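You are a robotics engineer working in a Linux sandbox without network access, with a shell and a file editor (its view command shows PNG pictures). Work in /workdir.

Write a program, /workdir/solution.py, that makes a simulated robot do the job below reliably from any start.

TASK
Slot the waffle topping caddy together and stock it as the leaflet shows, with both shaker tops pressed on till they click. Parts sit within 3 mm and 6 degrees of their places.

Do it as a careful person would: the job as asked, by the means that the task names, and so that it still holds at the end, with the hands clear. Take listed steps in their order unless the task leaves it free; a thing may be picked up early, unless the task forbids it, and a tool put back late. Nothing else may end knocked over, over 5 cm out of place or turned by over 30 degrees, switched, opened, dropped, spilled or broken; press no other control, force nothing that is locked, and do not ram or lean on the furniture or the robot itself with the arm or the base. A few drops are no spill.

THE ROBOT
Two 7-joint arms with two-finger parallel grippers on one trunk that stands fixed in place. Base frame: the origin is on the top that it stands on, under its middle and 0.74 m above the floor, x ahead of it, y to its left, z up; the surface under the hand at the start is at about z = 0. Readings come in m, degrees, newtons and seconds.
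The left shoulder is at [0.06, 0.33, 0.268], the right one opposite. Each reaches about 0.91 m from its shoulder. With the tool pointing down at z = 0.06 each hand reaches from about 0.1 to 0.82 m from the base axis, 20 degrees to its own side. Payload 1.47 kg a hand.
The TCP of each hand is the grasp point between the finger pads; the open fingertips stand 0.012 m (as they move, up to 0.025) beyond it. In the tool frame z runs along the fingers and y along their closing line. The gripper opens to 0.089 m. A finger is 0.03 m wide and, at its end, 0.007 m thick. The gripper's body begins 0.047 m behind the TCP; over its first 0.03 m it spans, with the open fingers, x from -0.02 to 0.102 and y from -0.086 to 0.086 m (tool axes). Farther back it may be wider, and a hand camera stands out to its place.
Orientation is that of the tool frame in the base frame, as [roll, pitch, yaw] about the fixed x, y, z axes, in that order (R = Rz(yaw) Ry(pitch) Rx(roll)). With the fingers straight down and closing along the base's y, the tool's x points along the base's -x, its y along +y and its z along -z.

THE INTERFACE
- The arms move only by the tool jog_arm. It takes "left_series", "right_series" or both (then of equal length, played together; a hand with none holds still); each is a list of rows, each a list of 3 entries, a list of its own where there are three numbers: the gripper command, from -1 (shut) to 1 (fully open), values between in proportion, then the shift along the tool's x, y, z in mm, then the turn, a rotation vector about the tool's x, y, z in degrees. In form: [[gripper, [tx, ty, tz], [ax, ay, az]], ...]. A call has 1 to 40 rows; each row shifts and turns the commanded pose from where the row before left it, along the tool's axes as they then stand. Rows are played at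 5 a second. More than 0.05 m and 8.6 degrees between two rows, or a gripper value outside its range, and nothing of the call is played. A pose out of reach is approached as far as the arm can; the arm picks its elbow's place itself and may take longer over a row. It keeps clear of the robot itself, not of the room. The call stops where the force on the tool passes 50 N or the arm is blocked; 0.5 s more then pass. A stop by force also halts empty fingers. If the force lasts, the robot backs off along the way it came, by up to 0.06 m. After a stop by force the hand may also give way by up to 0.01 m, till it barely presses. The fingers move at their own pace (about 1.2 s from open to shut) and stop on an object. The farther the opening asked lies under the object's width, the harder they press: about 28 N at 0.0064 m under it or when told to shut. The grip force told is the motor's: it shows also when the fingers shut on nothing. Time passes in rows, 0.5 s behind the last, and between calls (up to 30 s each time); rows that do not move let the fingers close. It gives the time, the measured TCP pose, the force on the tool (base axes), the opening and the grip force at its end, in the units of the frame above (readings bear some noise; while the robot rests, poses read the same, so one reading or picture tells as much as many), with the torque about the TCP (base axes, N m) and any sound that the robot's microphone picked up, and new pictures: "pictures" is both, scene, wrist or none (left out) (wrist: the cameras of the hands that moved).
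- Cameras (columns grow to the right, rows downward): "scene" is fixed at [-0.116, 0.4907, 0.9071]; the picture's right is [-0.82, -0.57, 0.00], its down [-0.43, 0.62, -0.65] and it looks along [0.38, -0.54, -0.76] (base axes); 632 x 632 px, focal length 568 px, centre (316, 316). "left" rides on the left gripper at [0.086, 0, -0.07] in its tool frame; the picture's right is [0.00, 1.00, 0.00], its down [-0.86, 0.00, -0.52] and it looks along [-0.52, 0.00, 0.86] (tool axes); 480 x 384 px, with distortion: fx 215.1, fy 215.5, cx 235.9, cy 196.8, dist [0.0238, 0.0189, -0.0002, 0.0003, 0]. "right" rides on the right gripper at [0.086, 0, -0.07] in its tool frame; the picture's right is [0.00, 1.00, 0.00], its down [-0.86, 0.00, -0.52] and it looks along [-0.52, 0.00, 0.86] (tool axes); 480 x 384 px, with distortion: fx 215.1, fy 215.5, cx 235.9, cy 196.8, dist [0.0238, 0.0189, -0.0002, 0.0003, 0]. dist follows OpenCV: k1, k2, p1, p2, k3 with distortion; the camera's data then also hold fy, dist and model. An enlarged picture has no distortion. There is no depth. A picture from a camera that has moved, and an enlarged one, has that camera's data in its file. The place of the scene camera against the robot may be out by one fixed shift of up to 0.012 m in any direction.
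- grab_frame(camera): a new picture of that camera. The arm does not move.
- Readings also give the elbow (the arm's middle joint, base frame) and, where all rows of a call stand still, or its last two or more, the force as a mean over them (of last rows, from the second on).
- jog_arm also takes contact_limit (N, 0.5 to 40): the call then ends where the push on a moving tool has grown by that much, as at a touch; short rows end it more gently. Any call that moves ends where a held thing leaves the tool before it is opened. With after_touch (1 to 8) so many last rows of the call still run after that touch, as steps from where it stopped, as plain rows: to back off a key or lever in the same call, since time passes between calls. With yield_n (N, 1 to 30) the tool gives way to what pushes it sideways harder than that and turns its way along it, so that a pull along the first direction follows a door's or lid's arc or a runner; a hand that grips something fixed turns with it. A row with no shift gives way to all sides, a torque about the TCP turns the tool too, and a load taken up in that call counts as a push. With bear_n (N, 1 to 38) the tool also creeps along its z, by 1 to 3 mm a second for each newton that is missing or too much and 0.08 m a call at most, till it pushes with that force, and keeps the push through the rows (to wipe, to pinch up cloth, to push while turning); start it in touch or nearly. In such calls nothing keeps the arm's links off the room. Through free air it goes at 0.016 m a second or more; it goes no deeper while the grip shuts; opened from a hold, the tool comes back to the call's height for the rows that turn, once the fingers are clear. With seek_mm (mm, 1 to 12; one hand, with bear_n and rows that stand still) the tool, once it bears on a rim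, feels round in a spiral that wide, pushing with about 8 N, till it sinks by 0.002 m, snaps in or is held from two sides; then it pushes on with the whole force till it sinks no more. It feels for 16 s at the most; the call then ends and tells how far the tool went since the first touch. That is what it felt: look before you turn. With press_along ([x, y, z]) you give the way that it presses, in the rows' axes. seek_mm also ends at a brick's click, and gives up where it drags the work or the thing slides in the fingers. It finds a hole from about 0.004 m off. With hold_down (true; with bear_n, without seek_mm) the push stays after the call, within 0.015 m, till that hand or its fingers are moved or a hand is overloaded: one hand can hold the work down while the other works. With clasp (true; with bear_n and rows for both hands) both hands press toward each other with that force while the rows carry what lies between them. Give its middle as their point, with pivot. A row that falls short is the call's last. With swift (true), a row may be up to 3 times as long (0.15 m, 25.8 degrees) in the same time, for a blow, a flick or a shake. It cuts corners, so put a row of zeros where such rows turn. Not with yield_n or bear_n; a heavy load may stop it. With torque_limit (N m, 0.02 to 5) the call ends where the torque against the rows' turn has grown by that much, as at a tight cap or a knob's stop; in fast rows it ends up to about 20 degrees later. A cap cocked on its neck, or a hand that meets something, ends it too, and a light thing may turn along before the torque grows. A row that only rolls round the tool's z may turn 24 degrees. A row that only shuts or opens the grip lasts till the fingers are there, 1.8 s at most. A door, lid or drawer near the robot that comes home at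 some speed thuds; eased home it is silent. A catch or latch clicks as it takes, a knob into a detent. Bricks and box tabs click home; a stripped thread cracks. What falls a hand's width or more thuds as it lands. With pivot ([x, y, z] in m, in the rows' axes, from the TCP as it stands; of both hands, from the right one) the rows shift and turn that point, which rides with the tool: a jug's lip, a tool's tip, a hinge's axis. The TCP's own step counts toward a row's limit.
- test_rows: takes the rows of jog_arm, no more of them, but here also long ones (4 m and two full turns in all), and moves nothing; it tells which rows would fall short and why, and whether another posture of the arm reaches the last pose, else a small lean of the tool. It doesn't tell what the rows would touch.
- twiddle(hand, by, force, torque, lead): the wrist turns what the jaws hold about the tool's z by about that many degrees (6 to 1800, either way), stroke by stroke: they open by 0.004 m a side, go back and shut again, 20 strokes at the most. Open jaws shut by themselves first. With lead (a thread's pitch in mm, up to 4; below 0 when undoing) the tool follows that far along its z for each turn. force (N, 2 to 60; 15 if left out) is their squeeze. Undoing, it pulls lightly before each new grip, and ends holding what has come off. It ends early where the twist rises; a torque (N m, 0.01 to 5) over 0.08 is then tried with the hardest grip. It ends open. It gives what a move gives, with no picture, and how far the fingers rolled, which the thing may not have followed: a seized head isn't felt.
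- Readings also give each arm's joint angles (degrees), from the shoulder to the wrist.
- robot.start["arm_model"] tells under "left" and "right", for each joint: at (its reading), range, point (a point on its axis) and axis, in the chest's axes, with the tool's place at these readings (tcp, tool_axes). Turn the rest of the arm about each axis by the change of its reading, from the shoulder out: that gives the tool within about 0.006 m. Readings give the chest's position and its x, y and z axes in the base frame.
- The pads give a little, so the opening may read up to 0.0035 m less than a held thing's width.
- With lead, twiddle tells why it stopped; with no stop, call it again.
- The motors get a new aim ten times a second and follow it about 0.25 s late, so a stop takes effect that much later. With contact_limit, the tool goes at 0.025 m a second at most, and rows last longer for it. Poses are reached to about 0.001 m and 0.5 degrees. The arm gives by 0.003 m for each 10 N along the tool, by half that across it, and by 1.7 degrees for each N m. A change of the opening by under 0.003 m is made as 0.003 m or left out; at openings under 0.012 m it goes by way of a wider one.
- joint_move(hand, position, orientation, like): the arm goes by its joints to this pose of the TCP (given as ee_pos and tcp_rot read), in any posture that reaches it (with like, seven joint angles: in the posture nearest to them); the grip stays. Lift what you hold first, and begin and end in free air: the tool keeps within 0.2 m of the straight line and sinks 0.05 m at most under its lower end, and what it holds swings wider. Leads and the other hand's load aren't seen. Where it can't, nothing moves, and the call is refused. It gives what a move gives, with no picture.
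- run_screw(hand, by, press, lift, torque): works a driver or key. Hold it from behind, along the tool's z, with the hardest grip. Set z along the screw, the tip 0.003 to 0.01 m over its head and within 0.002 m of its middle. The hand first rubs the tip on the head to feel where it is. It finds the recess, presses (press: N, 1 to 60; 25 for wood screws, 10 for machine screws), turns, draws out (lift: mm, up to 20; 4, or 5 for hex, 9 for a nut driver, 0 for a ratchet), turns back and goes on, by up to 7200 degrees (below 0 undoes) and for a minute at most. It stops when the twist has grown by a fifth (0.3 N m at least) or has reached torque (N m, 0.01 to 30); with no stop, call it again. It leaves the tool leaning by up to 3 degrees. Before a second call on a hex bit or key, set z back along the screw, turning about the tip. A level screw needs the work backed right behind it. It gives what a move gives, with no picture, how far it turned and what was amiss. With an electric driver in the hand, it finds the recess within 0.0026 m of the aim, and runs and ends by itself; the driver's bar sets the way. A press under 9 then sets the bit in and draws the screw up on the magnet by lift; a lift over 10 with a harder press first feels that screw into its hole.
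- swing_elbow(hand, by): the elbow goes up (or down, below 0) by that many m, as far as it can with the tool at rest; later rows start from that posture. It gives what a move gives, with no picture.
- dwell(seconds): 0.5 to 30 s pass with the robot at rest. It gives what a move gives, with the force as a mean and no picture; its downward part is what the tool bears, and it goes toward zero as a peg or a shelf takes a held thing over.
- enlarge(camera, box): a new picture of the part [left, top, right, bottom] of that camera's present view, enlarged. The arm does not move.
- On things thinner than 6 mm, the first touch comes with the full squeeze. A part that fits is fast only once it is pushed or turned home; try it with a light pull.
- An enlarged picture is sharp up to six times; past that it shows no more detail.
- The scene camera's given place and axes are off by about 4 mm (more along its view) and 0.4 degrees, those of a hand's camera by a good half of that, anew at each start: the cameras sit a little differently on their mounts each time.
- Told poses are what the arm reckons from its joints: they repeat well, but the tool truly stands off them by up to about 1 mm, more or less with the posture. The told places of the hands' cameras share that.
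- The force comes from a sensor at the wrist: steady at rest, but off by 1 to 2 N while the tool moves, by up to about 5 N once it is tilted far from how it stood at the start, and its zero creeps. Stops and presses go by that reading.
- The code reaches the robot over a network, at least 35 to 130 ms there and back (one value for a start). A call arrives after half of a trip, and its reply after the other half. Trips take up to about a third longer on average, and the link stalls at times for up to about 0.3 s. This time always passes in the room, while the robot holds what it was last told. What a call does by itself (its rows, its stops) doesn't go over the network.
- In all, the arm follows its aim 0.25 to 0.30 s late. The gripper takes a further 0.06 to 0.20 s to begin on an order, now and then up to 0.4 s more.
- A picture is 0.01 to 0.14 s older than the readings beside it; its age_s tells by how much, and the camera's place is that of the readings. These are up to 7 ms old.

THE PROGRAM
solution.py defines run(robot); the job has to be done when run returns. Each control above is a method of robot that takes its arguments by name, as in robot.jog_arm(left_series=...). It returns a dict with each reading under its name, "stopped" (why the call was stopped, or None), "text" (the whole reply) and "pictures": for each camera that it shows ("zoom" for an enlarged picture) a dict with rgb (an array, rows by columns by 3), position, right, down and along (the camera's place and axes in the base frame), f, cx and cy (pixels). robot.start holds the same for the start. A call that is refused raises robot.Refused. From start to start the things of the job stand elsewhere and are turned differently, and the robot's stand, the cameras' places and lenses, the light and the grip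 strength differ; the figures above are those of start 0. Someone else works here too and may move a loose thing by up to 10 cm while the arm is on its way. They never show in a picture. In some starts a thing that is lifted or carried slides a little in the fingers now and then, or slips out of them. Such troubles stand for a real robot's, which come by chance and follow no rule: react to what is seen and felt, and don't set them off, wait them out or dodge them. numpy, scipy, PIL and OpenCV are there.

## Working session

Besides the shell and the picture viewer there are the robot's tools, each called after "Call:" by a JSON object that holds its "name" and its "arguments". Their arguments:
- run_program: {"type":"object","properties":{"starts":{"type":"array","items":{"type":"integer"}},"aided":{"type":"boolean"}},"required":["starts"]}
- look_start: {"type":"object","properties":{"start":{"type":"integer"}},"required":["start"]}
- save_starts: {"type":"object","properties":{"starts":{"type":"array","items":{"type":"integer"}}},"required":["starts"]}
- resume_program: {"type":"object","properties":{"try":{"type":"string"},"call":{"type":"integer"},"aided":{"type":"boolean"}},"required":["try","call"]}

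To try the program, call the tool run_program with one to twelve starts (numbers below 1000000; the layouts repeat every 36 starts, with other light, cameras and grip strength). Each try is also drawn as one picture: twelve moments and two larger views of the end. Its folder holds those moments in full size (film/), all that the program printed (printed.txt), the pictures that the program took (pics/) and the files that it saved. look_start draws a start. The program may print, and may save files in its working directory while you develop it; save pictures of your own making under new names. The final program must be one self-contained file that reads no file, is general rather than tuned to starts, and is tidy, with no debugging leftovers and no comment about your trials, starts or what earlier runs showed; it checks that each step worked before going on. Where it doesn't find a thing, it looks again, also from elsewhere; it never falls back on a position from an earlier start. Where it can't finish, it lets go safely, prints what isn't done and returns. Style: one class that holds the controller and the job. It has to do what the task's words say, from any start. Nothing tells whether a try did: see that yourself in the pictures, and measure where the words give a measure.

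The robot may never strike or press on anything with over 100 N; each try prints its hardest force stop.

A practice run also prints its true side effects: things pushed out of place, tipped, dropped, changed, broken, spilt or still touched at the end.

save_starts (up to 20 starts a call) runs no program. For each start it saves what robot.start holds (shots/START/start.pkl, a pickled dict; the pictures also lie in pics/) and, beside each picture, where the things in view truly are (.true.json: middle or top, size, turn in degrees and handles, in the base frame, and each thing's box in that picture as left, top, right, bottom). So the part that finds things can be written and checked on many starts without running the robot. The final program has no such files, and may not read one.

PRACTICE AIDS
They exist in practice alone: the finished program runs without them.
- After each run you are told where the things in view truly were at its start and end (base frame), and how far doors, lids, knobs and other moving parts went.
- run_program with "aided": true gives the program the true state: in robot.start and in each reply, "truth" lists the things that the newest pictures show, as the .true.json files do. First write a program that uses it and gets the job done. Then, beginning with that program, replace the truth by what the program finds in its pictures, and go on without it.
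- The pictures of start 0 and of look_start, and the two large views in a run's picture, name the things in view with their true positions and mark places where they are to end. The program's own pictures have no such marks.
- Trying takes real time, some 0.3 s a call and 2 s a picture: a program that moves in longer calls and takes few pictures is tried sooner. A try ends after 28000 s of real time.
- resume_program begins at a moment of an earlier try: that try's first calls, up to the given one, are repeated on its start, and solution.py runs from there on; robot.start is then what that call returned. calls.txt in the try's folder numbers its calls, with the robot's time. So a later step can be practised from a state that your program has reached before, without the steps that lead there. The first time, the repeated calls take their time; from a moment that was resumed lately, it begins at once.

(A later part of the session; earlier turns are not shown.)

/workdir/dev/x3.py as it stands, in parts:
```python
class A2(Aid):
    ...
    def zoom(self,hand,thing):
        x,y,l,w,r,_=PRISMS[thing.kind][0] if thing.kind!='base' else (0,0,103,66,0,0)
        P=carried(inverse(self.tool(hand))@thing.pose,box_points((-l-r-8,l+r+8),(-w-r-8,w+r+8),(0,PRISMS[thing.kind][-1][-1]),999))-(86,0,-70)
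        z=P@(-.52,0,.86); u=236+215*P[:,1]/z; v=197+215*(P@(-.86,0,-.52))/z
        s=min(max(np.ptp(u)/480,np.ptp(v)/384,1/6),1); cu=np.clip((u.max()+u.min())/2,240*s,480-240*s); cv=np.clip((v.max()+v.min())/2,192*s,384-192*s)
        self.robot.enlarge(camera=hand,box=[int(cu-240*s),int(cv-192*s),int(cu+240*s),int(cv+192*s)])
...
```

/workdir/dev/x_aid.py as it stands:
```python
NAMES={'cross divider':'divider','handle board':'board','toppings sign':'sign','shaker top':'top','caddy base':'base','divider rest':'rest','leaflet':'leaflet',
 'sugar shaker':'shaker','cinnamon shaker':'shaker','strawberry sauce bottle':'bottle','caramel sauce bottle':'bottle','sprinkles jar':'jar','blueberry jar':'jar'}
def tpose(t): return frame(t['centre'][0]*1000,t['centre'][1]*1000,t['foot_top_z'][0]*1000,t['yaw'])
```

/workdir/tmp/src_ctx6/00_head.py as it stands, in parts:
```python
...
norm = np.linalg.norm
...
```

Call:
{"name": "run_program", "arguments": {"starts": [80,81,82,83,84,85,86,87,88,89,90,91]}}

```text
start 80: the program ran to its end; ended at 940 s after 614 calls; force stops 0; side effects: none; picture: runs/027_start80/film.png
truly, at the start (base frame, m): cross divider middle [0.226, 0.277, 0.028], turned -95.0 degrees; cross divider middle [0.281, 0.273, 0.028], turned -95.0 degrees; handle board middle [0.336, 0.268, 0.072], turned -95.0 degrees; toppings sign middle [0.606, 0.089, 0.022], turned -123.0 degrees; sugar shaker middle [0.126, -0.135, 0.043], turned 160.0 degrees; cinnamon shaker middle [0.163, -0.005, 0.043], turned 166.0 degrees; strawberry sauce bottle middle [0.361, -0.266, 0.065], turned 98.0 degrees; caramel sauce bottle middle [0.111, -0.217, 0.065], turned -74.0 degrees; sprinkles jar middle [0.485, -0.201, 0.044], turned -109.0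 degrees; blueberry jar middle [0.29, -0.198, 0.044], turned -129.0 degrees; shaker top middle [0.431, 0.135, 0.009], turned -80.0 degrees; shaker top middle [0.456, 0.013, 0.009], turned 90.0 degrees; leaflet middle [0.646, -0.212, 0.133], turned -85.0 degrees; caddy base middle [0.305, -0.018, 0.024], turned -84.0 degrees; divider rest middle [0.281, 0.273, 0.011], turned -95.0 degrees
truly, at the end (base frame, m): cross divider middle [0.302, 0.014, 0.031], turned -174.0 degrees; cross divider middle [0.309, -0.051, 0.031], turned -174.0 degrees; handle board middle [0.305, -0.019, 0.075], turned -84.0 degrees; toppings sign middle [0.305, -0.018, 0.15], turned 96.0 degrees; sugar shaker middle [0.267, 0.045, 0.051], turned 166.0 degrees; cinnamon shaker middle [0.282, -0.088, 0.051], turned -51.0 degrees; strawberry sauce bottle middle [0.329, 0.05, 0.073], turned 89.0 degrees; caramel sauce bottle middle [0.343, -0.08, 0.073], turned -114.0 degrees; sprinkles jar middle [0.273, -0.022, 0.052], turned 9.0 degrees; blueberry jar middle [0.337, -0.014, 0.052], turned 109.0 degrees; shaker top middle [0.282, -0.088, 0.092], turned 170.0 degrees; shaker top middle [0.267, 0.045, 0.092], turned -158.0 degrees
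Trying again, as the sprinkles jar has moved.
Trying again, as the sugar shaker slipped out of the left hand.

start 81: the program ran to its end; ended at 841 s after 540 calls; force stops 0; side effects: none; picture: runs/027_start81/film.png
truly, at the start (base frame, m): cross divider middle [0.288, 0.217, 0.028], turned -58.0 degrees; cross divider middle [0.335, 0.246, 0.028], turned -58.0 degrees; handle board middle [0.382, 0.275, 0.072], turned -58.0 degrees; toppings sign middle [0.17, 0.204, 0.022], turned -132.0 degrees; sugar shaker middle [0.353, -0.226, 0.043], turned -26.0 degrees; cinnamon shaker middle [0.369, 0.086, 0.043], turned -175.0 degrees; strawberry sauce bottle middle [0.349, -0.457, 0.065], turned 73.0 degrees; caramel sauce bottle middle [0.444, -0.211, 0.065], turned 39.0 degrees; sprinkles jar middle [0.474, 0.01, 0.044], turned -29.0 degrees; blueberry jar middle [0.26, -0.154, 0.044], turned 106.0 degrees; shaker top middle [0.391, -0.042, 0.009], turned -17.0 degrees; shaker top middle [0.087, -0.213, 0.009], turned 30.0 degrees; leaflet middle [0.61, -0.255, 0.133], turned -85.0 degrees; divider rest middle [0.335, 0.246, 0.011], turned -58.0 degrees; caddy base middle [0.26, 0.015, 0.024], turned -86.0 degrees
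truly, at the end (base frame, m): cross divider middle [0.26, 0.048, 0.031], turned 4.0 degrees; cross divider middle [0.264, -0.017, 0.031], turned 4.0 degrees; handle board middle [0.262, 0.015, 0.075], turned -86.0 degrees; toppings sign middle [0.262, 0.015, 0.15], turned -86.0 degrees; sugar shaker middle [0.225, 0.078, 0.051], turned 143.0 degrees; cinnamon shaker middle [0.236, -0.052, 0.051], turned 9.0 degrees; strawberry sauce bottle middle [0.289, 0.083, 0.073], turned 107.0 degrees; caramel sauce bottle middle [0.297, -0.047, 0.073], turned -17.0 degrees; sprinkles jar middle [0.231, 0.013, 0.052], turned 109.0 degrees; blueberry jar middle [0.294, 0.017, 0.052], turned -161.0 degrees; shaker top middle [0.225, 0.078, 0.092], turned 93.0 degrees; shaker top middle [0.236, -0.052, 0.092], turned -161.0 degrees
Trying again, as the sprinkles jar has moved.

start 82: the program ran to its end; ended at 1059 s after 730 calls; force stops 0; side effects: none; picture: runs/027_start82/film.png
truly, at the start (base frame, m): cross divider middle [0.293, 0.21, 0.028], turned -72.0 degrees; cross divider middle [0.345, 0.227, 0.028], turned -72.0 degrees; handle board middle [0.397, 0.244, 0.072], turned -72.0 degrees; toppings sign middle [0.138, 0.002, 0.022], turned -51.0 degrees; sugar shaker middle [0.19, -0.432, 0.043], turned -180.0 degrees; cinnamon shaker middle [0.491, -0.263, 0.043], turned -78.0 degrees; strawberry sauce bottle middle [0.398, -0.295, 0.065], turned -47.0 degrees; caramel sauce bottle middle [0.453, -0.189, 0.065], turned -152.0 degrees; sprinkles jar middle [0.286, -0.245, 0.044], turned 85.0 degrees; blueberry jar middle [0.432, 0.036, 0.044], turned 132.0 degrees; shaker top middle [0.46, -0.093, 0.009], turned 126.0 degrees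; shaker top middle [0.206, -0.323, 0.009], turned 154.0 degrees; divider rest middle [0.345, 0.227, 0.011], turned -72.0 degrees; leaflet middle [0.64, -0.259, 0.133], turned -84.0 degrees; caddy base middle [0.281, -0.012, 0.024], turned -84.0 degrees
truly, at the end (base frame, m): cross divider middle [0.279, 0.02, 0.031], turned 6.0 degrees; cross divider middle [0.285, -0.045, 0.031], turned -174.0 degrees; handle board middle [0.282, -0.013, 0.075], turned -84.0 degrees; toppings sign middle [0.282, -0.011, 0.15], turned -84.0 degrees; sugar shaker middle [0.244, 0.051, 0.051], turned 51.0 degrees; cinnamon shaker middle [0.257, -0.08, 0.051], turned 152.0 degrees; strawberry sauce bottle middle [0.307, 0.056, 0.073], turned -56.0 degrees; caramel sauce bottle middle [0.32, -0.073, 0.073], turned -89.0 degrees; sprinkles jar middle [0.251, -0.014, 0.052], turned -119.0 degrees; blueberry jar middle [0.314, -0.01, 0.052], turned 138.0 degrees; shaker top middle [0.244, 0.051, 0.092], turned -128.0 degrees; shaker top middle [0.257, -0.08, 0.092], turned -20.0 degrees
Trying again, as the first divider slipped out of the left hand.

start 83: the program ran to its end; ended at 1116 s after 780 calls; force stops 0; side effects: none; picture: runs/027_start83/film.png
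truly, at the start (base frame, m): cross divider middle [0.205, 0.307, 0.028], turned -109.0 degrees; cross divider middle [0.256, 0.289, 0.028], turned -109.0 degrees; handle board middle [0.308, 0.271, 0.072], turned -109.0 degrees; toppings sign middle [0.078, 0.152, 0.022], turned 140.0 degrees; sugar shaker middle [0.327, -0.101, 0.043], turned -104.0 degrees; cinnamon shaker middle [0.127, -0.057, 0.043], turned -48.0 degrees; strawberry sauce bottle middle [0.451, -0.277, 0.065], turned 125.0 degrees; caramel sauce bottle middle [0.463, 0.044, 0.065], turned -17.0 degrees; sprinkles jar middle [0.324, -0.245, 0.044], turned -179.0 degrees; blueberry jar middle [0.289, -0.326, 0.044], turned -131.0 degrees; shaker top middle [-0.01, -0.154, 0.009], turned 121.0 degrees; shaker top middle [0.388, -0.026, 0.009], turned 11.0 degrees; leaflet middle [0.602, -0.23, 0.133], turned -89.0 degrees; caddy base middle [0.266, 0.047, 0.024], turned -89.0 degrees; divider rest middle [0.256, 0.289, 0.011], turned -109.0 degrees
truly, at the end (base frame, m): cross divider middle [0.274, 0.079, 0.031], turned 0.0 degrees; cross divider middle [0.273, 0.014, 0.031], turned 180.0 degrees; handle board middle [0.274, 0.047, 0.075], turned 90.0 degrees; toppings sign middle [0.274, 0.046, 0.15], turned 90.0 degrees; sugar shaker middle [0.243, 0.114, 0.051], turned 152.0 degrees; cinnamon shaker middle [0.242, -0.019, 0.051], turned 146.0 degrees; strawberry sauce bottle middle [0.305, 0.112, 0.073], turned -10.0 degrees; caramel sauce bottle middle [0.304, -0.018, 0.073], turned -122.0 degrees; sprinkles jar middle [0.242, 0.047, 0.052], turned -34.0 degrees; blueberry jar middle [0.305, 0.046, 0.052], turned -27.0 degrees; shaker top middle [0.242, -0.019, 0.092], turned 89.0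 degrees; shaker top middle [0.243, 0.114, 0.092], turned 132.0 degrees
Trying again, as the sign doesn't go in.
Trying again, as the sign has moved.

start 84: the program ran to its end; ended at 813 s after 534 calls; force stops 0; side effects: none; picture: runs/027_start84/film.png
truly, at the start (base frame, m): cross divider middle [0.211, 0.395, 0.028], turned -117.0 degrees; cross divider middle [0.26, 0.369, 0.028], turned -117.0 degrees; handle board middle [0.309, 0.344, 0.072], turned -117.0 degrees; toppings sign middle [0.415, 0.263, 0.022], turned -103.0 degrees; sugar shaker middle [0.318, -0.356, 0.043], turned -32.0 degrees; cinnamon shaker middle [0.14, -0.203, 0.043], turned 45.0 degrees; strawberry sauce bottle middle [0.394, -0.258, 0.065], turned 86.0 degrees; caramel sauce bottle middle [0.269, -0.187, 0.065], turned -180.0 degrees; sprinkles jar middle [0.239, -0.114, 0.044], turned 150.0 degrees; blueberry jar middle [0.427, 0.062, 0.044], turned 130.0 degrees; shaker top middle [0.371, -0.115, 0.009], turned -128.0 degrees; shaker top middle [0.143, 0.045, 0.009], turned 42.0 degrees; leaflet middle [0.601, -0.188, 0.133], turned -96.0 degrees; divider rest middle [0.26, 0.369, 0.011], turned -117.0 degrees; caddy base middle [0.294, 0.063, 0.024], turned -90.0 degrees
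truly, at the end (base frame, m): cross divider middle [0.293, 0.095, 0.031], turned 0.0 degrees; cross divider middle [0.294, 0.03, 0.031], turned 0.0 degrees; handle board middle [0.294, 0.063, 0.075], turned 90.0 degrees; toppings sign middle [0.295, 0.064, 0.15], turned 90.0 degrees; sugar shaker middle [0.263, 0.128, 0.051], turned 147.0 degrees; cinnamon shaker middle [0.263, -0.003, 0.051], turned -165.0 degrees; strawberry sauce bottle middle [0.325, 0.128, 0.073], turned 57.0 degrees; caramel sauce bottle middle [0.326, -0.001, 0.073], turned 60.0 degrees; sprinkles jar middle [0.263, 0.063, 0.052], turned -140.0 degrees; blueberry jar middle [0.326, 0.063, 0.052], turned 146.0 degrees; shaker top middle [0.263, 0.128, 0.092], turned 112.0 degrees; shaker top middle [0.263, -0.003, 0.092], turned -3.0 degrees

start 85: the program ran to its end; ended at 780 s after 506 calls; force stops 0; side effects: none; picture: runs/027_start85/film.png
truly, at the start (base frame, m): cross divider middle [0.251, 0.159, 0.028], turned -82.0 degrees; cross divider middle [0.305, 0.167, 0.028], turned -82.0 degrees; handle board middle [0.36, 0.174, 0.072], turned -82.0 degrees; toppings sign middle [0.111, -0.029, 0.022], turned -86.0 degrees; sugar shaker middle [0.232, -0.443, 0.043], turned 107.0 degrees; cinnamon shaker middle [0.335, -0.321, 0.043], turned 68.0 degrees; strawberry sauce bottle middle [0.414, -0.332, 0.065], turned -83.0 degrees; caramel sauce bottle middle [0.421, -0.079, 0.065], turned 174.0 degrees; sprinkles jar middle [0.069, -0.488, 0.044], turned 104.0 degrees; blueberry jar middle [0.422, -0.462, 0.044], turned 136.0 degrees; shaker top middle [0.435, -0.19, 0.009], turned -27.0 degrees; leaflet middle [0.587, -0.438, 0.133], turned -93.0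 degrees; caddy base middle [0.268, -0.141, 0.024], turned -93.0 degrees; divider rest middle [0.305, 0.167, 0.011], turned -82.0 degrees
truly, at the end (base frame, m): cross divider middle [0.27, -0.109, 0.031], turned -3.0 degrees; cross divider middle [0.267, -0.174, 0.031], turned -3.0 degrees; handle board middle [0.268, -0.142, 0.075], turned -93.0 degrees; toppings sign middle [0.269, -0.143, 0.15], turned -93.0 degrees; sugar shaker middle [0.239, -0.074, 0.051], turned -31.0 degrees; cinnamon shaker middle [0.233, -0.205, 0.051], turned -40.0 degrees; strawberry sauce bottle middle [0.303, -0.078, 0.073], turned -85.0 degrees; caramel sauce bottle middle [0.296, -0.208, 0.073], turned 156.0 degrees; sprinkles jar middle [0.236, -0.139, 0.052], turned 11.0 degrees; blueberry jar middle [0.3, -0.143, 0.052], turned -168.0 degrees; shaker top middle [0.233, -0.205, 0.092], turned 72.0 degrees; shaker top middle [0.239, -0.074, 0.092], turned 106.0 degrees

start 86: the program ran to its end; ended at 816 s after 556 calls; force stops 0; side effects: none; picture: runs/027_start86/film.png
truly, at the start (base frame, m): cross divider middle [0.318, 0.31, 0.028], turned -105.0 degrees; cross divider middle [0.371, 0.296, 0.028], turned -105.0 degrees; handle board middle [0.424, 0.281, 0.072], turned -105.0 degrees; toppings sign middle [0.129, 0.033, 0.022], turned 9.0 degrees; sugar shaker middle [0.321, -0.217, 0.043], turned 16.0 degrees; cinnamon shaker middle [0.392, -0.032, 0.043], turned 62.0 degrees; strawberry sauce bottle middle [0.275, -0.138, 0.065], turned -83.0 degrees; caramel sauce bottle middle [0.403, -0.155, 0.065], turned -48.0 degrees; sprinkles jar middle [0.415, -0.365, 0.044], turned -42.0 degrees; blueberry jar middle [0.2, -0.316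, 0.044], turned 112.0 degrees; shaker top middle [0.08, -0.168, 0.009], turned 73.0 degrees; shaker top middle [0.212, -0.214, 0.009], turned 124.0 degrees; leaflet middle [0.582, -0.282, 0.133], turned -92.0 degrees; divider rest middle [0.371, 0.296, 0.011], turned -105.0 degrees; caddy base middle [0.26, 0.01, 0.024], turned -92.0 degrees
truly, at the end (base frame, m): cross divider middle [0.262, 0.042, 0.031], turned 178.0 degrees; cross divider middle [0.259, -0.023, 0.031], turned 178.0 degrees; handle board middle [0.26, 0.009, 0.075], turned 88.0 degrees; toppings sign middle [0.261, 0.011, 0.15], turned 88.0 degrees; sugar shaker middle [0.231, 0.076, 0.051], turned -178.0 degrees; cinnamon shaker middle [0.227, -0.054, 0.051], turned -136.0 degrees; strawberry sauce bottle middle [0.295, 0.074, 0.073], turned 5.0 degrees; caramel sauce bottle middle [0.289, -0.057, 0.073], turned 54.0 degrees; sprinkles jar middle [0.229, 0.011, 0.052], turned -165.0 degrees; blueberry jar middle [0.29, 0.008, 0.052], turned 31.0 degrees; shaker top middle [0.227, -0.054, 0.092], turned -34.0 degrees; shaker top middle [0.231, 0.076, 0.092], turned 38.0 degrees

start 87: the program ran to its end; ended at 837 s after 526 calls; force stops 0; side effects: none; picture: runs/027_start87/film.png
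truly, at the start (base frame, m): cross divider middle [0.295, 0.441, 0.028], turned -86.0 degrees; cross divider middle [0.349, 0.445, 0.028], turned -86.0 degrees; handle board middle [0.404, 0.449, 0.072], turned -86.0 degrees; toppings sign middle [0.019, 0.178, 0.022], turned -152.0 degrees; sugar shaker middle [0.384, -0.075, 0.043], turned -42.0 degrees; cinnamon shaker middle [0.135, 0.205, 0.043], turned -2.0 degrees; strawberry sauce bottle middle [0.25, -0.202, 0.065], turned -77.0 degrees; caramel sauce bottle middle [0.449, 0.162, 0.065], turned 75.0 degrees; sprinkles jar middle [0.296, 0.011, 0.044], turned 100.0 degrees; blueberry jar middle [0.16, 0.015, 0.044], turned 129.0 degrees; shaker top middle [0.366, -0.202, 0.009], turned -177.0 degrees; shaker top middle [0.385, -0.312, 0.009], turned 110.0 degrees; divider rest middle [0.349, 0.445, 0.011], turned -86.0 degrees; leaflet middle [0.609, -0.028, 0.133], turned -85.0 degrees; caddy base middle [0.285, 0.165, 0.024], turned -86.0 degrees; scrap tray middle [0.354, 0.736, 0.015], turned -86.0 degrees
truly, at the end (base frame, m): cross divider middle [0.284, 0.197, 0.031], turned -176.0 degrees; cross divider middle [0.288, 0.132, 0.031], turned -176.0 degrees; handle board middle [0.286, 0.164, 0.075], turned 94.0 degrees; toppings sign middle [0.287, 0.166, 0.15], turned 94.0 degrees; sugar shaker middle [0.251, 0.229, 0.051], turned 97.0 degrees; cinnamon shaker middle [0.259, 0.098, 0.051], turned -144.0 degrees; strawberry sauce bottle middle [0.313, 0.231, 0.073], turned -58.0 degrees; caramel sauce bottle middle [0.322, 0.101, 0.073], turned -129.0 degrees; sprinkles jar middle [0.255, 0.162, 0.052], turned 15.0 degrees; blueberry jar middle [0.318, 0.167, 0.052], turned 148.0 degrees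; shaker top middle [0.259, 0.098, 0.092], turned -23.0 degrees; shaker top middle [0.251, 0.229, 0.092], turned -97.0 degrees

start 88: the program ran to its end; ended at 844 s after 543 calls; force stops 0; side effects: none; picture: runs/027_start88/film.png
truly, at the start (base frame, m): cross divider middle [0.297, 0.326, 0.028], turned -94.0 degrees; cross divider middle [0.351, 0.322, 0.028], turned -94.0 degrees; handle board middle [0.406, 0.318, 0.072], turned -94.0 degrees; toppings sign middle [0.158, 0.222, 0.022], turned 120.0 degrees; sugar shaker middle [0.431, 0.038, 0.043], turned 148.0 degrees; cinnamon shaker middle [0.487, 0.133, 0.043], turned -58.0 degrees; strawberry sauce bottle middle [0.257, -0.119, 0.065], turned 5.0 degrees; caramel sauce bottle middle [0.405, -0.118, 0.065], turned 3.0 degrees; sprinkles jar middle [0.234, -0.215, 0.044], turned -82.0 degrees; blueberry jar middle [0.322, -0.274, 0.044], turned 45.0 degrees; shaker top middle [0.44, -0.261, 0.009], turned -165.0 degrees; shaker top middle [0.189, 0.083, 0.009], turned -13.0 degrees; leaflet middle [0.637, -0.214, 0.133], turned -90.0 degrees; divider rest middle [0.351, 0.322, 0.011], turned -94.0 degrees; caddy base middle [0.306, 0.069, 0.024], turned -90.0 degrees
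truly, at the end (base frame, m): cross divider middle [0.308, 0.101, 0.031], turned 179.0 degrees; cross divider middle [0.307, 0.036, 0.031], turned 179.0 degrees; handle board middle [0.307, 0.069, 0.075], turned 89.0 degrees; toppings sign middle [0.307, 0.07, 0.15], turned -91.0 degrees; sugar shaker middle [0.277, 0.136, 0.051], turned -33.0 degrees; cinnamon shaker middle [0.276, 0.005, 0.051], turned 152.0 degrees; strawberry sauce bottle middle [0.34, 0.135, 0.073], turned -39.0 degrees; caramel sauce bottle middle [0.338, 0.004, 0.073], turned 48.0 degrees; sprinkles jar middle [0.276, 0.069, 0.052], turned -172.0 degrees; blueberry jar middle [0.339, 0.069, 0.052], turned 59.0 degrees; shaker top middle [0.277, 0.136, 0.092], turned -31.0 degrees; shaker top middle [0.276, 0.005, 0.092], turned 15.0 degrees

start 89: the program ran to its end; ended at 936 s after 562 calls; force stops 0; side effects: none; picture: runs/027_start89/film.png
truly, at the start (base frame, m): cross divider middle [0.226, 0.203, 0.028], turned -96.0 degrees; cross divider middle [0.28, 0.197, 0.028], turned -96.0 degrees; handle board middle [0.335, 0.191, 0.072], turned -96.0 degrees; toppings sign middle [0.114, -0.103, 0.022], turned -24.0 degrees; sugar shaker middle [0.095, -0.197, 0.043], turned -17.0 degrees; cinnamon shaker middle [0.306, -0.5, 0.043], turned 157.0 degrees; strawberry sauce bottle middle [0.388, -0.275, 0.065], turned 136.0 degrees; caramel sauce bottle middle [0.231, -0.259, 0.065], turned -77.0 degrees; sprinkles jar middle [0.383, -0.41, 0.044], turned 111.0 degrees; blueberry jar middle [0.437, -0.016, 0.044], turned 102.0 degrees; shaker top middle [-0.011, -0.174, 0.009], turned 90.0 degrees; shaker top middle [-0.012, -0.418, 0.009], turned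 178.0 degrees; leaflet middle [0.539, -0.464, 0.133], turned -95.0 degrees; caddy base middle [0.253, -0.101, 0.024], turned -95.0 degrees; divider rest middle [0.28, 0.197, 0.011], turned -96.0 degrees
truly, at the end (base frame, m): cross divider middle [0.256, -0.068, 0.031], turned 175.0 degrees; cross divider middle [0.251, -0.133, 0.031], turned 175.0 degrees; handle board middle [0.253, -0.1, 0.075], turned -95.0 degrees; toppings sign middle [0.254, -0.101, 0.15], turned 85.0 degrees; sugar shaker middle [0.228, -0.034, 0.051], turned 113.0 degrees; cinnamon shaker middle [0.217, -0.164, 0.051], turned 18.0 degrees; strawberry sauce bottle middle [0.29, -0.038, 0.073], turned 4.0 degrees; caramel sauce bottle middle [0.279, -0.168, 0.073], turned 8.0 degrees; sprinkles jar middle [0.222, -0.098, 0.052], turned 62.0 degrees; blueberry jar middle [0.285, -0.104, 0.052], turned 67.0 degrees; shaker top middle [0.217, -0.164, 0.092], turned 54.0 degrees; shaker top middle [0.228, -0.034, 0.092], turned 99.0 degrees

start 90: the program ran to its end; ended at 891 s after 554 calls; force stops 0; side effects: none; picture: runs/027_start90/film.png
truly, at the start (base frame, m): cross divider middle [0.227, 0.249, 0.028], turned -95.0 degrees; cross divider middle [0.282, 0.243, 0.028], turned -95.0 degrees; handle board middle [0.337, 0.238, 0.072], turned -95.0 degrees; toppings sign middle [0.17, 0.076, 0.022], turned 109.0 degrees; sugar shaker middle [0.38, -0.406, 0.043], turned -60.0 degrees; cinnamon shaker middle [0.196, -0.409, 0.043], turned 151.0 degrees; strawberry sauce bottle middle [0.476, -0.27, 0.065], turned 179.0 degrees; caramel sauce bottle middle [0.112, -0.243, 0.065], turned -72.0 degrees; sprinkles jar middle [0.348, -0.207, 0.044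], turned 158.0 degrees; blueberry jar middle [0.45, -0.185, 0.044], turned -117.0 degrees; shaker top middle [0.416, -0.03, 0.009], turned 3.0 degrees; shaker top middle [0.198, -0.167, 0.009], turned 159.0 degrees; leaflet middle [0.652, -0.325, 0.133], turned -88.0 degrees; divider rest middle [0.282, 0.243, 0.011], turned -95.0 degrees; caddy base middle [0.307, -0.059, 0.024], turned -88.0 degrees
truly, at the end (base frame, m): cross divider middle [0.307, -0.026, 0.031], turned -178.0 degrees; cross divider middle [0.309, -0.091, 0.031], turned -178.0 degrees; handle board middle [0.307, -0.058, 0.075], turned -88.0 degrees; toppings sign middle [0.308, -0.058, 0.15], turned 92.0 degrees; sugar shaker middle [0.274, 0.007, 0.051], turned 138.0 degrees; cinnamon shaker middle [0.279, -0.125, 0.051], turned 3.0 degrees; strawberry sauce bottle middle [0.335, 0.008, 0.073], turned 126.0 degrees; caramel sauce bottle middle [0.34, -0.121, 0.073], turned -130.0 degrees; sprinkles jar middle [0.276, -0.061, 0.052], turned 47.0 degrees; blueberry jar middle [0.34, -0.057, 0.052], turned -175.0 degrees; shaker top middle [0.274, 0.007, 0.092], turned 126.0 degrees; shaker top middle [0.279, -0.125, 0.092], turned 45.0 degrees
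Trying again, as the sprinkles jar has moved.

start 91: the program ran to its end; ended at 796 s after 528 calls; force stops 0; side effects: none; picture: runs/027_start91/film.png
truly, at the start (base frame, m): cross divider middle [0.334, 0.395, 0.028], turned -123.0 degrees; cross divider middle [0.38, 0.365, 0.028], turned -123.0 degrees; handle board middle [0.426, 0.336, 0.072], turned -123.0 degrees; toppings sign middle [0.223, 0.332, 0.022], turned 118.0 degrees; sugar shaker middle [0.475, 0.092, 0.043], turned 94.0 degrees; cinnamon shaker middle [0.251, -0.129, 0.043], turned -129.0 degrees; strawberry sauce bottle middle [0.218, -0.296, 0.065], turned 53.0 degrees; caramel sauce bottle middle [0.395, -0.116, 0.065], turned -68.0 degrees; sprinkles jar middle [0.379, -0.236, 0.044], turned 88.0 degrees; blueberry jar middle [0.483, -0.109, 0.044], turned 24.0 degrees; shaker top middle [0.201, 0.218, 0.009], turned -163.0 degrees; leaflet middle [0.631, -0.224, 0.133], turned -90.0 degrees; divider rest middle [0.38, 0.365, 0.011], turned -123.0 degrees; caddy base middle [0.297, 0.056, 0.024], turned -90.0 degrees; scrap tray middle [0.406, 0.621, 0.015], turned -90.0 degrees
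truly, at the end (base frame, m): cross divider middle [0.298, 0.088, 0.031], turned 180.0 degrees; cross divider middle [0.298, 0.023, 0.031], turned 180.0 degrees; handle board middle [0.298, 0.056, 0.075], turned 90.0 degrees; toppings sign middle [0.298, 0.057, 0.15], turned -90.0 degrees; sugar shaker middle [0.266, 0.122, 0.051], turned -101.0 degrees; cinnamon shaker middle [0.266, -0.008, 0.051], turned 126.0 degrees; strawberry sauce bottle middle [0.33, 0.12, 0.073], turned 23.0 degrees; caramel sauce bottle middle [0.33, -0.01, 0.073], turned -9.0 degrees; sprinkles jar middle [0.265, 0.056, 0.052], turned -107.0 degrees; blueberry jar middle [0.33, 0.055, 0.052], turned 160.0 degrees; shaker top middle [0.266, -0.008, 0.092], turned 18.0 degrees; shaker top middle [0.266, 0.122, 0.092], turned 66.0 degrees
```

```bash
cd /workdir && ls runs/027_start83 runs/027_start83/film && ls runs/027_start83/pics | wc -l && tail -5 runs/027_start83/calls.txt | cut -c1-300; ls runs/027_start83/pics | tail -4; du -sh runs; df -h . | tail -1
```

```text
runs/027_start83:
calls.txt
film
film.png
pics
printed.txt
solution.py

runs/027_start83/film:
00_0s.png
01_38s.png
02_77s.png
03_123s.png
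04_182s.png
05_261s.png
06_406s.png
07_562s.png
08_733s.png
09_858s.png
10_1003s.png
11_1116s.png
418
775 1110.6 s jog_arm
776 1110.7 s enlarge
777 1110.7 s enlarge
778 1112.5 s jog_arm
779 1116.1 s joint_move
833_zoom.json
833_zoom.png
834_zoom.json
834_zoom.png
1.9G	runs
/dev/vda        252G  3.5G   78G   5% /
```

View /workdir/runs/027_start83/film.png

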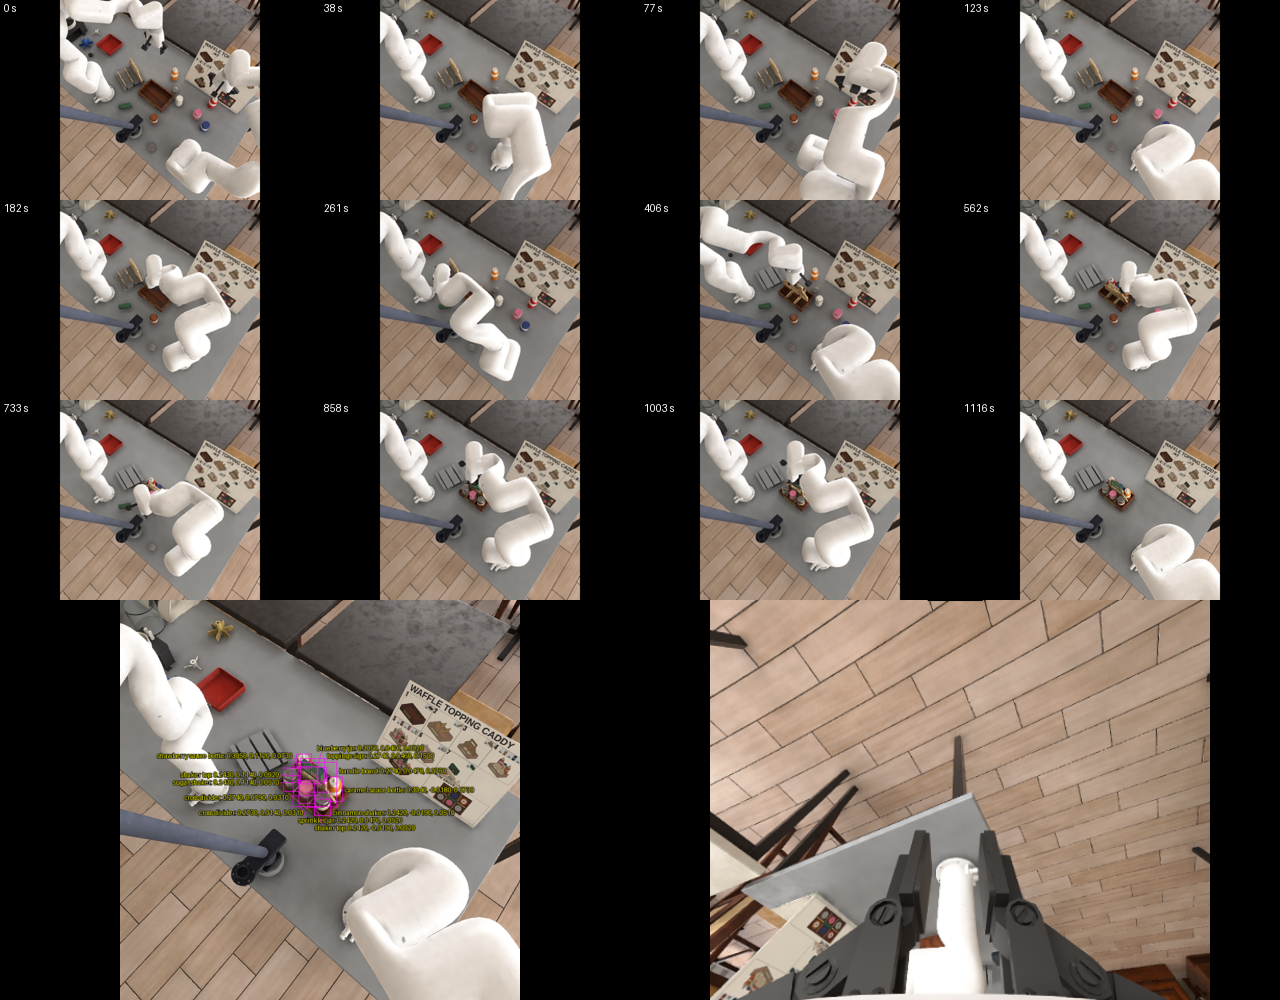

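```bash
cd /workdir && cat > dev/ev.py <<'E'
"""ev.py < lines 'start bx by yaw  d1x d1y d2x d2y signx signy sugar cinn straw caram sprink blue' (mm)"""
import sys,numpy as np
W=[(-32.5,0),(32.5,0),(0,0),(-65,-31.3),(65,-31.3),(-65,31.3),(65,31.3),(0,-31.3),(0,31.3)]
for l in sys.stdin:
    v=list(map(float,l.split()))
    if not v: continue
    P=np.array(v[4:]).reshape(-1,2); c=(np.array(v[1:3])+P[0]+P[1])/3; a=np.radians(v[3]); R=np.array([[np.cos(a),np.sin(a)],[-np.sin(a),np.cos(a)]])
    E=(P-c)@R.T-W; n=np.linalg.norm(E,axis=1)
    print(int(v[0]),'max %.1f'%n.max(),' '.join(f'{k}({e[0]:.1f},{e[1]:.1f})' for k,e in zip('d1 d2 sign sug cin str car spr blu'.split(),E)))
E
python dev/ev.py <<'E'
80 305 -19 -84 302 14 309 -51 305 -18 267 45 282 -88 329 50 343 -80 273 -22 337 -14
81 262 15 -86 260 48 264 -17 262 15 225 78 236 -52 289 83 297 -47 231 13 294 17
82 282 -13 -84 279 20 285 -45 282 -11 244 51 257 -80 307 56 320 -73 251 -14 314 -10
83 274 47 -90 274 79 273 14 274 46 243 114 242 -19 305 112 304 -18 242 47 305 46
84 294 63 -90 293 95 294 30 295 64 263 128 263 -3 325 128 326 -1 263 63 326 63
85 268 -142 -93 270 -109 267 -174 269 -143 239 -74 233 -205 303 -78 296 -208 236 -139 300 -143
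86 260 9 -92 262 42 259 -23 261 11 231 76 227 -54 295 74 289 -57 229 11 290 8
87 286 164 -86 284 197 288 132 287 166 251 229 259 98 313 231 322 101 255 162 318 167
88 307 69 -91 308 101 307 36 307 70 277 136 276 5 340 135 338 4 276 69 339 69
89 253 -100 -95 256 -68 251 -133 254 -101 228 -34 217 -164 290 -38 279 -168 222 -98 285 -104
90 307 -58 -88 307 -26 309 -91 308 -58 274 7 279 -125 335 8 340 -121 276 -61 340 -57
91 298 56 -90 298 88 298 23 298 57 266 122 266 -8 330 120 330 -10 265 56 330 55
E
cat dev/mont.py; awk '$2>780 && $2<900' runs/027_start83/calls.txt | tr '\n' ';' | cut -c1-2500
```

```text
80 max 2.3 d1(-0.3,0.1) d2(0.0,0.3) sign(-0.7,-0.3) sug(-2.3,-0.2) cin(1.5,0.8) str(-0.8,-0.6) car(-0.1,-0.3) spr(-0.1,-1.2) blu(-1.3,0.7)
81 max 1.2 d1(-0.2,0.3) d2(-0.1,-0.3) sign(0.3,-0.0) sug(-0.1,-1.2) cin(0.4,0.7) str(-0.6,0.4) car(-0.4,-0.7) spr(0.2,0.2) blu(0.6,0.7)
82 max 2.3 d1(-0.3,0.4) d2(-0.0,-0.4) sign(-1.7,0.2) sug(-2.3,0.2) cin(-0.6,-0.6) str(-0.7,0.7) car(-1.0,0.2) spr(-1.9,0.3) blu(0.7,0.8)
83 max 2.4 d1(0.2,0.3) d2(0.2,-0.7) sign(0.7,0.3) sug(-2.3,0.6) cin(0.7,-0.4) str(-0.3,0.0) car(-0.3,-1.0) spr(-0.3,-0.4) blu(0.7,0.0)
84 max 1.9 d1(0.2,-0.7) d2(0.2,0.3) sign(-1.3,1.3) sug(-0.3,0.6) cin(0.7,0.6) str(-0.3,0.0) car(-1.3,1.0) spr(-0.3,0.6) blu(-0.3,1.0)
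85 max 1.9 d1(-0.2,-0.0) d2(-0.1,0.4) sign(1.3,0.7) sug(-1.0,-1.5) cin(0.1,-0.7) str(-0.4,-0.0) car(-0.2,-0.2) spr(-1.0,-1.1) blu(-0.3,0.4)
86 max 1.8 d1(-0.2,0.5) d2(-0.1,-0.2) sign(-1.7,0.6) sug(-0.6,-0.3) cin(-0.5,0.2) str(-0.8,1.1) car(0.3,-0.3) spr(-0.6,-0.1) blu(0.3,-1.6)
87 max 2.1 d1(-0.2,0.3) d2(-0.1,-0.3) sign(-1.6,1.1) sug(-2.0,0.9) cin(-0.7,-0.3) str(0.4,0.3) car(0.7,0.2) spr(0.2,0.2) blu(-0.4,0.8)
88 max 1.9 d1(0.2,0.1) d2(0.2,0.2) sign(-1.3,-0.4) sug(-1.8,-0.2) cin(-0.8,1.1) str(-1.9,0.2) car(-0.9,0.5) spr(0.2,-0.0) blu(-0.9,0.4)
89 max 1.7 d1(0.1,-0.2) d2(0.2,0.5) sign(0.6,0.7) sug(1.1,0.3) cin(1.6,0.7) str(-0.3,-0.2) car(0.2,0.2) spr(0.4,-0.1) blu(0.9,0.6)
90 max 1.7 d1(0.2,0.5) d2(0.2,0.2) sign(-0.3,0.3) sug(-1.5,-0.1) cin(0.6,0.3) str(-0.3,-1.7) car(-1.2,-1.2) spr(1.6,-0.4) blu(-0.2,1.1)
91 max 1.7 d1(0.2,0.0) d2(0.2,-0.0) sign(-1.3,0.0) sug(-1.3,-0.7) cin(-1.3,-0.7) str(0.7,0.7) car(0.7,0.7) spr(-0.3,-1.7) blu(0.7,0.7)
import pickle, numpy as np, cv2
from PIL import Image
for g in range(4):
    ims=[]
    for s in range(g*9,g*9+9):
        d=pickle.load(open(f'shots/{s}/start.pkl','rb'))
        im=d['pictures']['scene']['rgb'].copy()
        im=cv2.resize(im,(632,632))
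        cv2.putText(im,str(s),(10,40),0,1.2,(255,255,0),3)
        ims.append(im)
    Image.fromarray(np.vstack([np.hstack(ims[i*3:i*3+3]) for i in range(3)])).save(f'tmp/m{g}.png')
523 782.2 s jog_arm;524 782.2 s enlarge;525 784.3 s dwell;526 784.4 s enlarge;527 785.3 s jog_arm;528 786.7 s jog_arm;529 788.2 s jog_arm;530 790.1 s jog_arm;531 790.2 s enlarge;532 791.3 s jog_arm;533 791.6 s test_rows;534 797.3 s jog_arm;535 797.4 s enlarge;536 797.4 s enlarge;537 797.5 s enlarge;538 800.1 s jog_arm;539 802.5 s jog_arm;540 805.1 s jog_arm;541 806.5 s jog_arm;542 808.5 s jog_arm;543 808.5 s enlarge;544 808.6 s enlarge;545 810.2 s jog_arm;546 810.2 s test_rows;547 811.6 s jog_arm;548 813.9 s jog_arm;549 815.4 s jog_arm;550 817.0 s jog_arm;551 818.8 s jog_arm;552 820.3 s jog_arm;553 822.1 s jog_arm;554 823.4 s jog_arm;555 823.5 s enlarge;556 823.6 s enlarge;557 825.8 s jog_arm;558 830.3 s joint_move;559 836.0 s joint_move;560 836.0 s test_rows;561 836.1 s test_rows;562 838.4 s jog_arm;563 841.0 s jog_arm;564 841.1 s enlarge;565 843.2 s dwell;566 843.2 s enlarge;567 844.2 s jog_arm;568 845.6 s jog_arm;569 847.5 s jog_arm;570 848.9 s jog_arm;571 850.0 s jog_arm;572 850.2 s test_rows;573 858.4 s jog_arm;574 859.4 s jog_arm;575 859.5 s enlarge;576 859.7 s enlarge;577 861.2 s jog_arm;578 862.1 s jog_arm;579 862.2 s enlarge;580 862.2 s enlarge;581 862.4 s enlarge;582 864.0 s jog_arm;583 864.9 s jog_arm;584 865.9 s jog_arm;585 867.2 s jog_arm;586 868.2 s jog_arm;587 869.5 s jog_arm;588 871.1 s jog_arm;589 872.3 s jog_arm;590 873.6 s jog_arm;591 873.7 s enlarge;592 873.8 s enlarge;593 873.9 s enlarge;594 875.5 s jog_arm;595 876.8 s jog_arm;596 878.2 s jog_arm;597 879.5 s jog_arm;598 881.9 s jog_arm;599 883.2 s jog_arm;600 884.6 s jog_arm;601 886.0 s jog_arm;602 886.0 s enlarge;603 886.1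 s enlarge;604 886.2 s enlarge;605 888.0 s jog_arm;606 889.3 s jog_arm;607 890.7 s jog_arm;608 893.0 s jog_arm;609 894.6 s jog_arm;610 895.9 s jog_arm;611 897.3 s jog_arm;612 897.3 s enlarge;613 897.4 s enlarge;614 897.5 s enlarge;615 899.1 s jog_arm;
```

```bash
cd /workdir && cat > dev/pc.py <<'E'
"""pc.py RUNDIR call call ... : montage of the pictures of enlarge calls"""
import sys,glob,cv2,numpy as np
d='/workdir/runs/'+sys.argv[1]; C=[int(l.split()[0]) for l in open(d+'/calls.txt') if 'enlarge' in l]
P=sorted(glob.glob(d+'/pics/*zoom.png'),key=lambda p:int(p.split('/')[-1].split('_')[0]))
ims=[]
for c in map(int,sys.argv[2:]):
    im=cv2.imread(P[C.index(c)]); im=cv2.resize(im,(480,384)); cv2.putText(im,str(c),(5,25),0,.8,(0,255,255),2); ims.append(im)
while len(ims)%3: ims.append(0*ims[0])
cv2.imwrite('/workdir/tmp/pc.png',np.vstack([np.hstack(ims[i:i+3]) for i in range(0,len(ims),3)]))
E
python dev/pc.py 027_start83 566 575 576 579 580 581 591 592 593; cat dev/rv.py dev/v2.py
```

```text
"""replay helpers: R=Run(dir); j,v=R.at(n)"""
exec(open('/workdir/dev/off.py').read())
import copy as _copy
class Run:
    def __init__(s,d):
        s.d=d; s.st,s.C=loadrun(d); s.STATE,s.FITS=pickle.load(open(d+'/state.pkl','rb'))
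        s.E=[(i,c) for i,c in enumerate(s.C) if c[0]=='enlarge']
    def at(s,n):
        i,c=s.E[n]; j=job(s.st); things,me,tc,gap=s.STATE[n]
        j.things=_copy.deepcopy(things); j.mount_error=_copy.deepcopy(me); j.table_colour=tc
        for k in range(i,-1,-1):
            if isinstance(s.C[k][2],dict) and 'left_ee_pos' in s.C[k][2] and s.C[k][0] not in('enlarge','test_rows'): j.reading=s.C[k][2]; break
        j.hand=c[1]['camera']; v=j.view(j.hand,rgb(c[2]['pictures']['zoom'])); v.gap=gap; v.truth=c[2].get('truth') or []; v.n=n
        return j,v
    def fits(s,n): return [f for f in s.FITS if f[0]==n]
def truth_of(v,thing,pose):
    c=[t for t in v.truth if NAMES.get(t['name'])==thing.kind.replace('capped','shaker')]
    if not c: return None
    return min(c,key=lambda t:norm(np.array(t['centre'])*1000-carried(pose,(0,0,height_of(thing.kind)/2))))
"""v2.py RUN n n n ... : overlay of the fits"""
exec(open('/workdir/dev/rv.py').read())
R=Run('/workdir/runs/'+sys.argv[1]); ims=[]
for a in sys.argv[2:]:
    if '_' in a: R=Run('/workdir/runs/'+a); continue
    n=int(a); j,v=R.at(n); F=R.fits(n)
    if not F: ims.append(cv2.putText(v.rgb.astype(np.uint8).copy(),f'#{n}',(4,14),0,.5,(255,255,0),1)); continue
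    _,name,p0,spread,about,p,q=F[-1]; th=j.things[name]
    ims.append(draw(j,v,th,p,f'#{n} {name} q{q:.2f}'))
print(ims[0].shape); sheet([cv2.resize(i,(640,512)) for i in ims],3 if len(ims)>4 else 2)
```

View /workdir/tmp/pc.png

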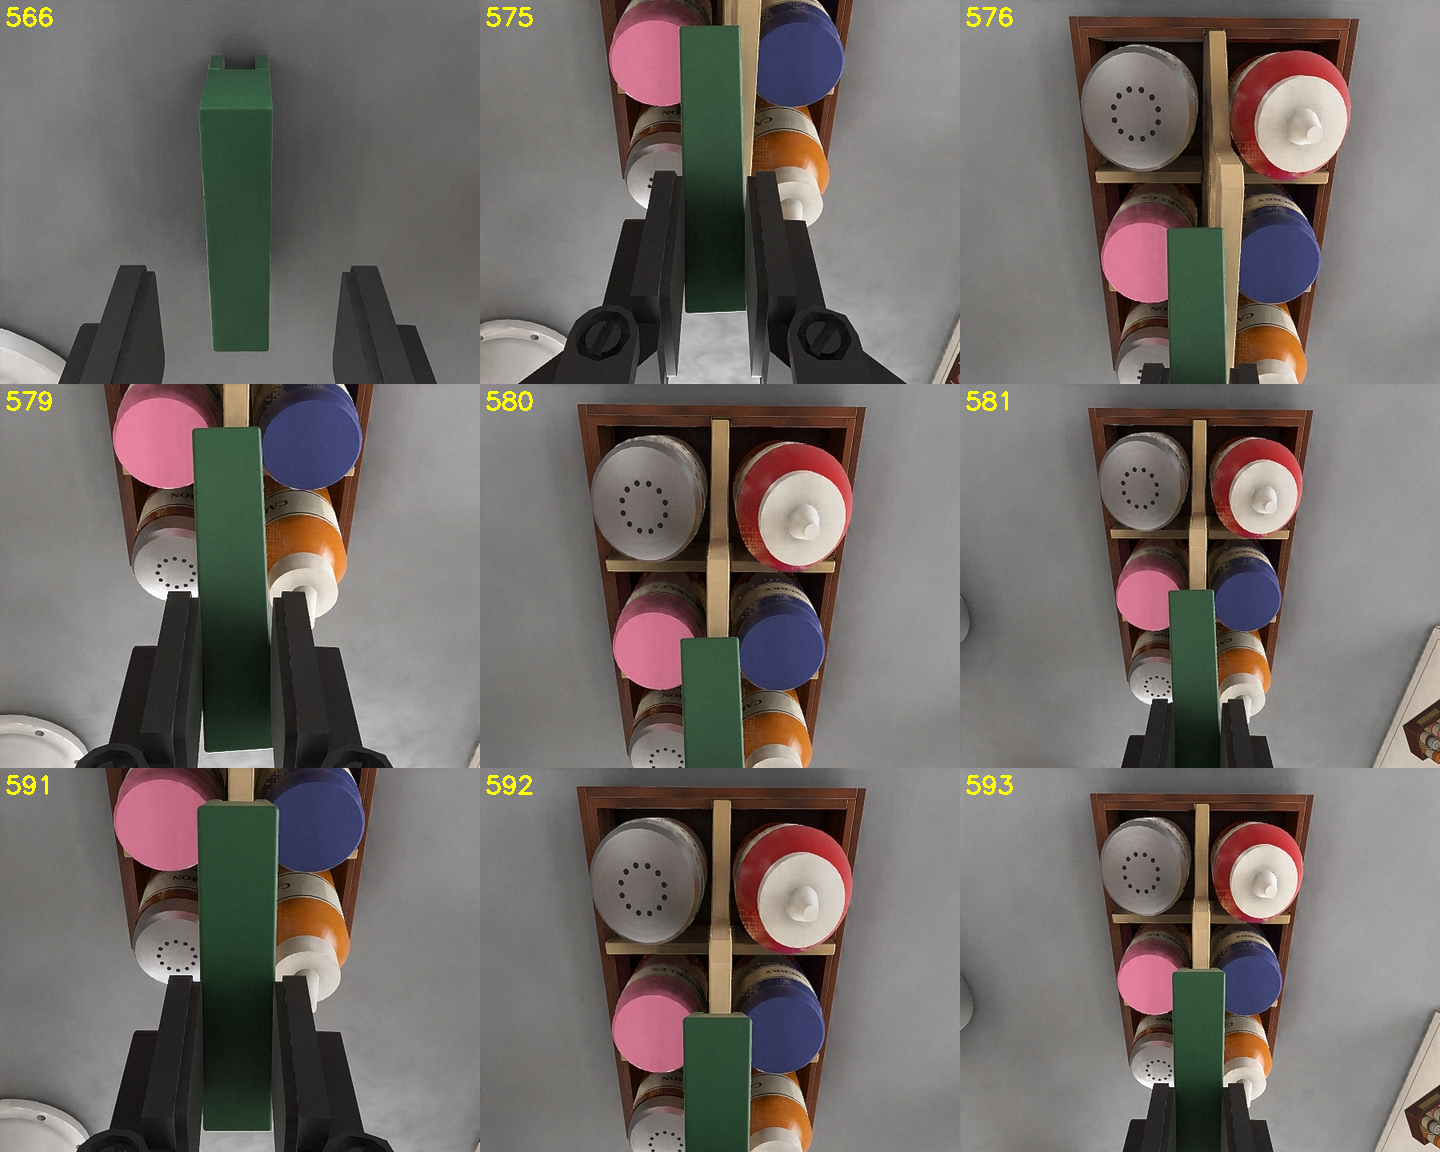

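```bash
cd /workdir && cat dev/off.py; cat runs/027_start83/pics/834_zoom.json; ls runs/027_start83/pics | head -8; python dev/pc.py 027_start83 543 544 555 556 561 564 566 575 576 2>&1 | tail -1;  python dev/pc.py 027_start83 543 544 555 556 564 566 575 576 579
```

```text
"""offline helpers"""
import sys; sys.path.insert(0,"/workdir/dev")
import sys,os,glob,pickle,subprocess,numpy as np,cv2,types
from PIL import Image
np.set_printoptions(precision=2,suppress=True,linewidth=200)
src=''.join(open(f).read() for f in sorted(glob.glob('/workdir/src/*.py')))
exec(compile(src,'/workdir/tmp/built.py','exec'),globals()); open('/workdir/tmp/built.py','w').write(src)
exec(open('/workdir/dev/x_aid.py').read(),globals())
COL={'base':'brown','divider':'wood','board':'wood','sign':'green','cinnamon':'brown','strawberry':'red','caramel':'orange','sprinkles':'pink','blueberry':'blue'}
def loadrun(d):
    st,C=pickle.load(open(d+'/rec.pkl','rb'))
    F=sorted(glob.glob(d+'/pics/*.png'),key=lambda f:int(f.split('/')[-1].split('_')[0]))
    for h in st['pictures']: st['pictures'][h]['rgb']=np.array(Image.open(f'{d}/pics/000_{h}.png').convert('RGB'))
    F=[f for f in F if not f.split('/')[-1].startswith('000')]; k=0
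    for c in C:
        if isinstance(c[2],dict) and c[2].get('pictures'):
            for p in c[2]['pictures'].values():
                if k<len(F): p['file']=F[k]
                k+=1
    return st,C
def rgb(p):
    p=dict(p); p['rgb']=np.array(Image.open(p['file']).convert('RGB')); return p
def job(st,cls=None):
    return (cls or CaddyJob)(types.SimpleNamespace(start=st))
def draw(j,v,thing,pose,tag='',lowest=0):
    im=v.rgb.astype(np.uint8).copy(); m=thing.kind!='top' and j.measure(v,thing,pose,1.5)
    if thing.kind=='top':
        a=np.arange(0,6.28,.1); cv2.polylines(im,[j.pixels(v,carried(inverse(j.camera(v))@pose,np.c_[9.1*np.cos(a),9.1*np.sin(a),0*a+17])).round().astype(np.int32)],True,(0,255,0))
    if m:
        sup=(m.strength*np.exp(-(m.offset/max(.4*m.scale,.9))**2/2)).max(1)
        for p,s in zip(m.at,sup): cv2.circle(im,(int(round(p[0])),int(round(p[1]))),1,(0,255,0) if s>.4 else (255,255,0) if s>.15 else (255,0,255),-1)
    cv2.putText(im,tag,(4,14),0,.5,(255,255,0),1); return im
def sheet(ims,cols,out='/workdir/tmp/a.png',scale=1):
    ims=list(ims)
    while len(ims)%cols: ims.append(ims[0]*0)
    im=np.vstack([np.hstack(ims[i:i+cols]) for i in range(0,len(ims),cols)])
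    if scale!=1: im=cv2.resize(im,None,fx=scale,fy=scale,interpolation=cv2.INTER_AREA)
    Image.fromarray(im).save(out)
{"position": [0.2725, -0.0389, 0.2933], "right": [-1.0, 0.0068, 0.0063], "down": [0.009, 0.8595, 0.511], "along": [-0.002, 0.5111, -0.8596], "f": 580.2, "cx": 242.4, "cy": 200.7, "age_s": 0.031}000_left.json
000_left.png
000_right.json
000_right.png
000_scene.json
000_scene.png
007_zoom.json
007_zoom.png
ValueError: 561 is not in list
```

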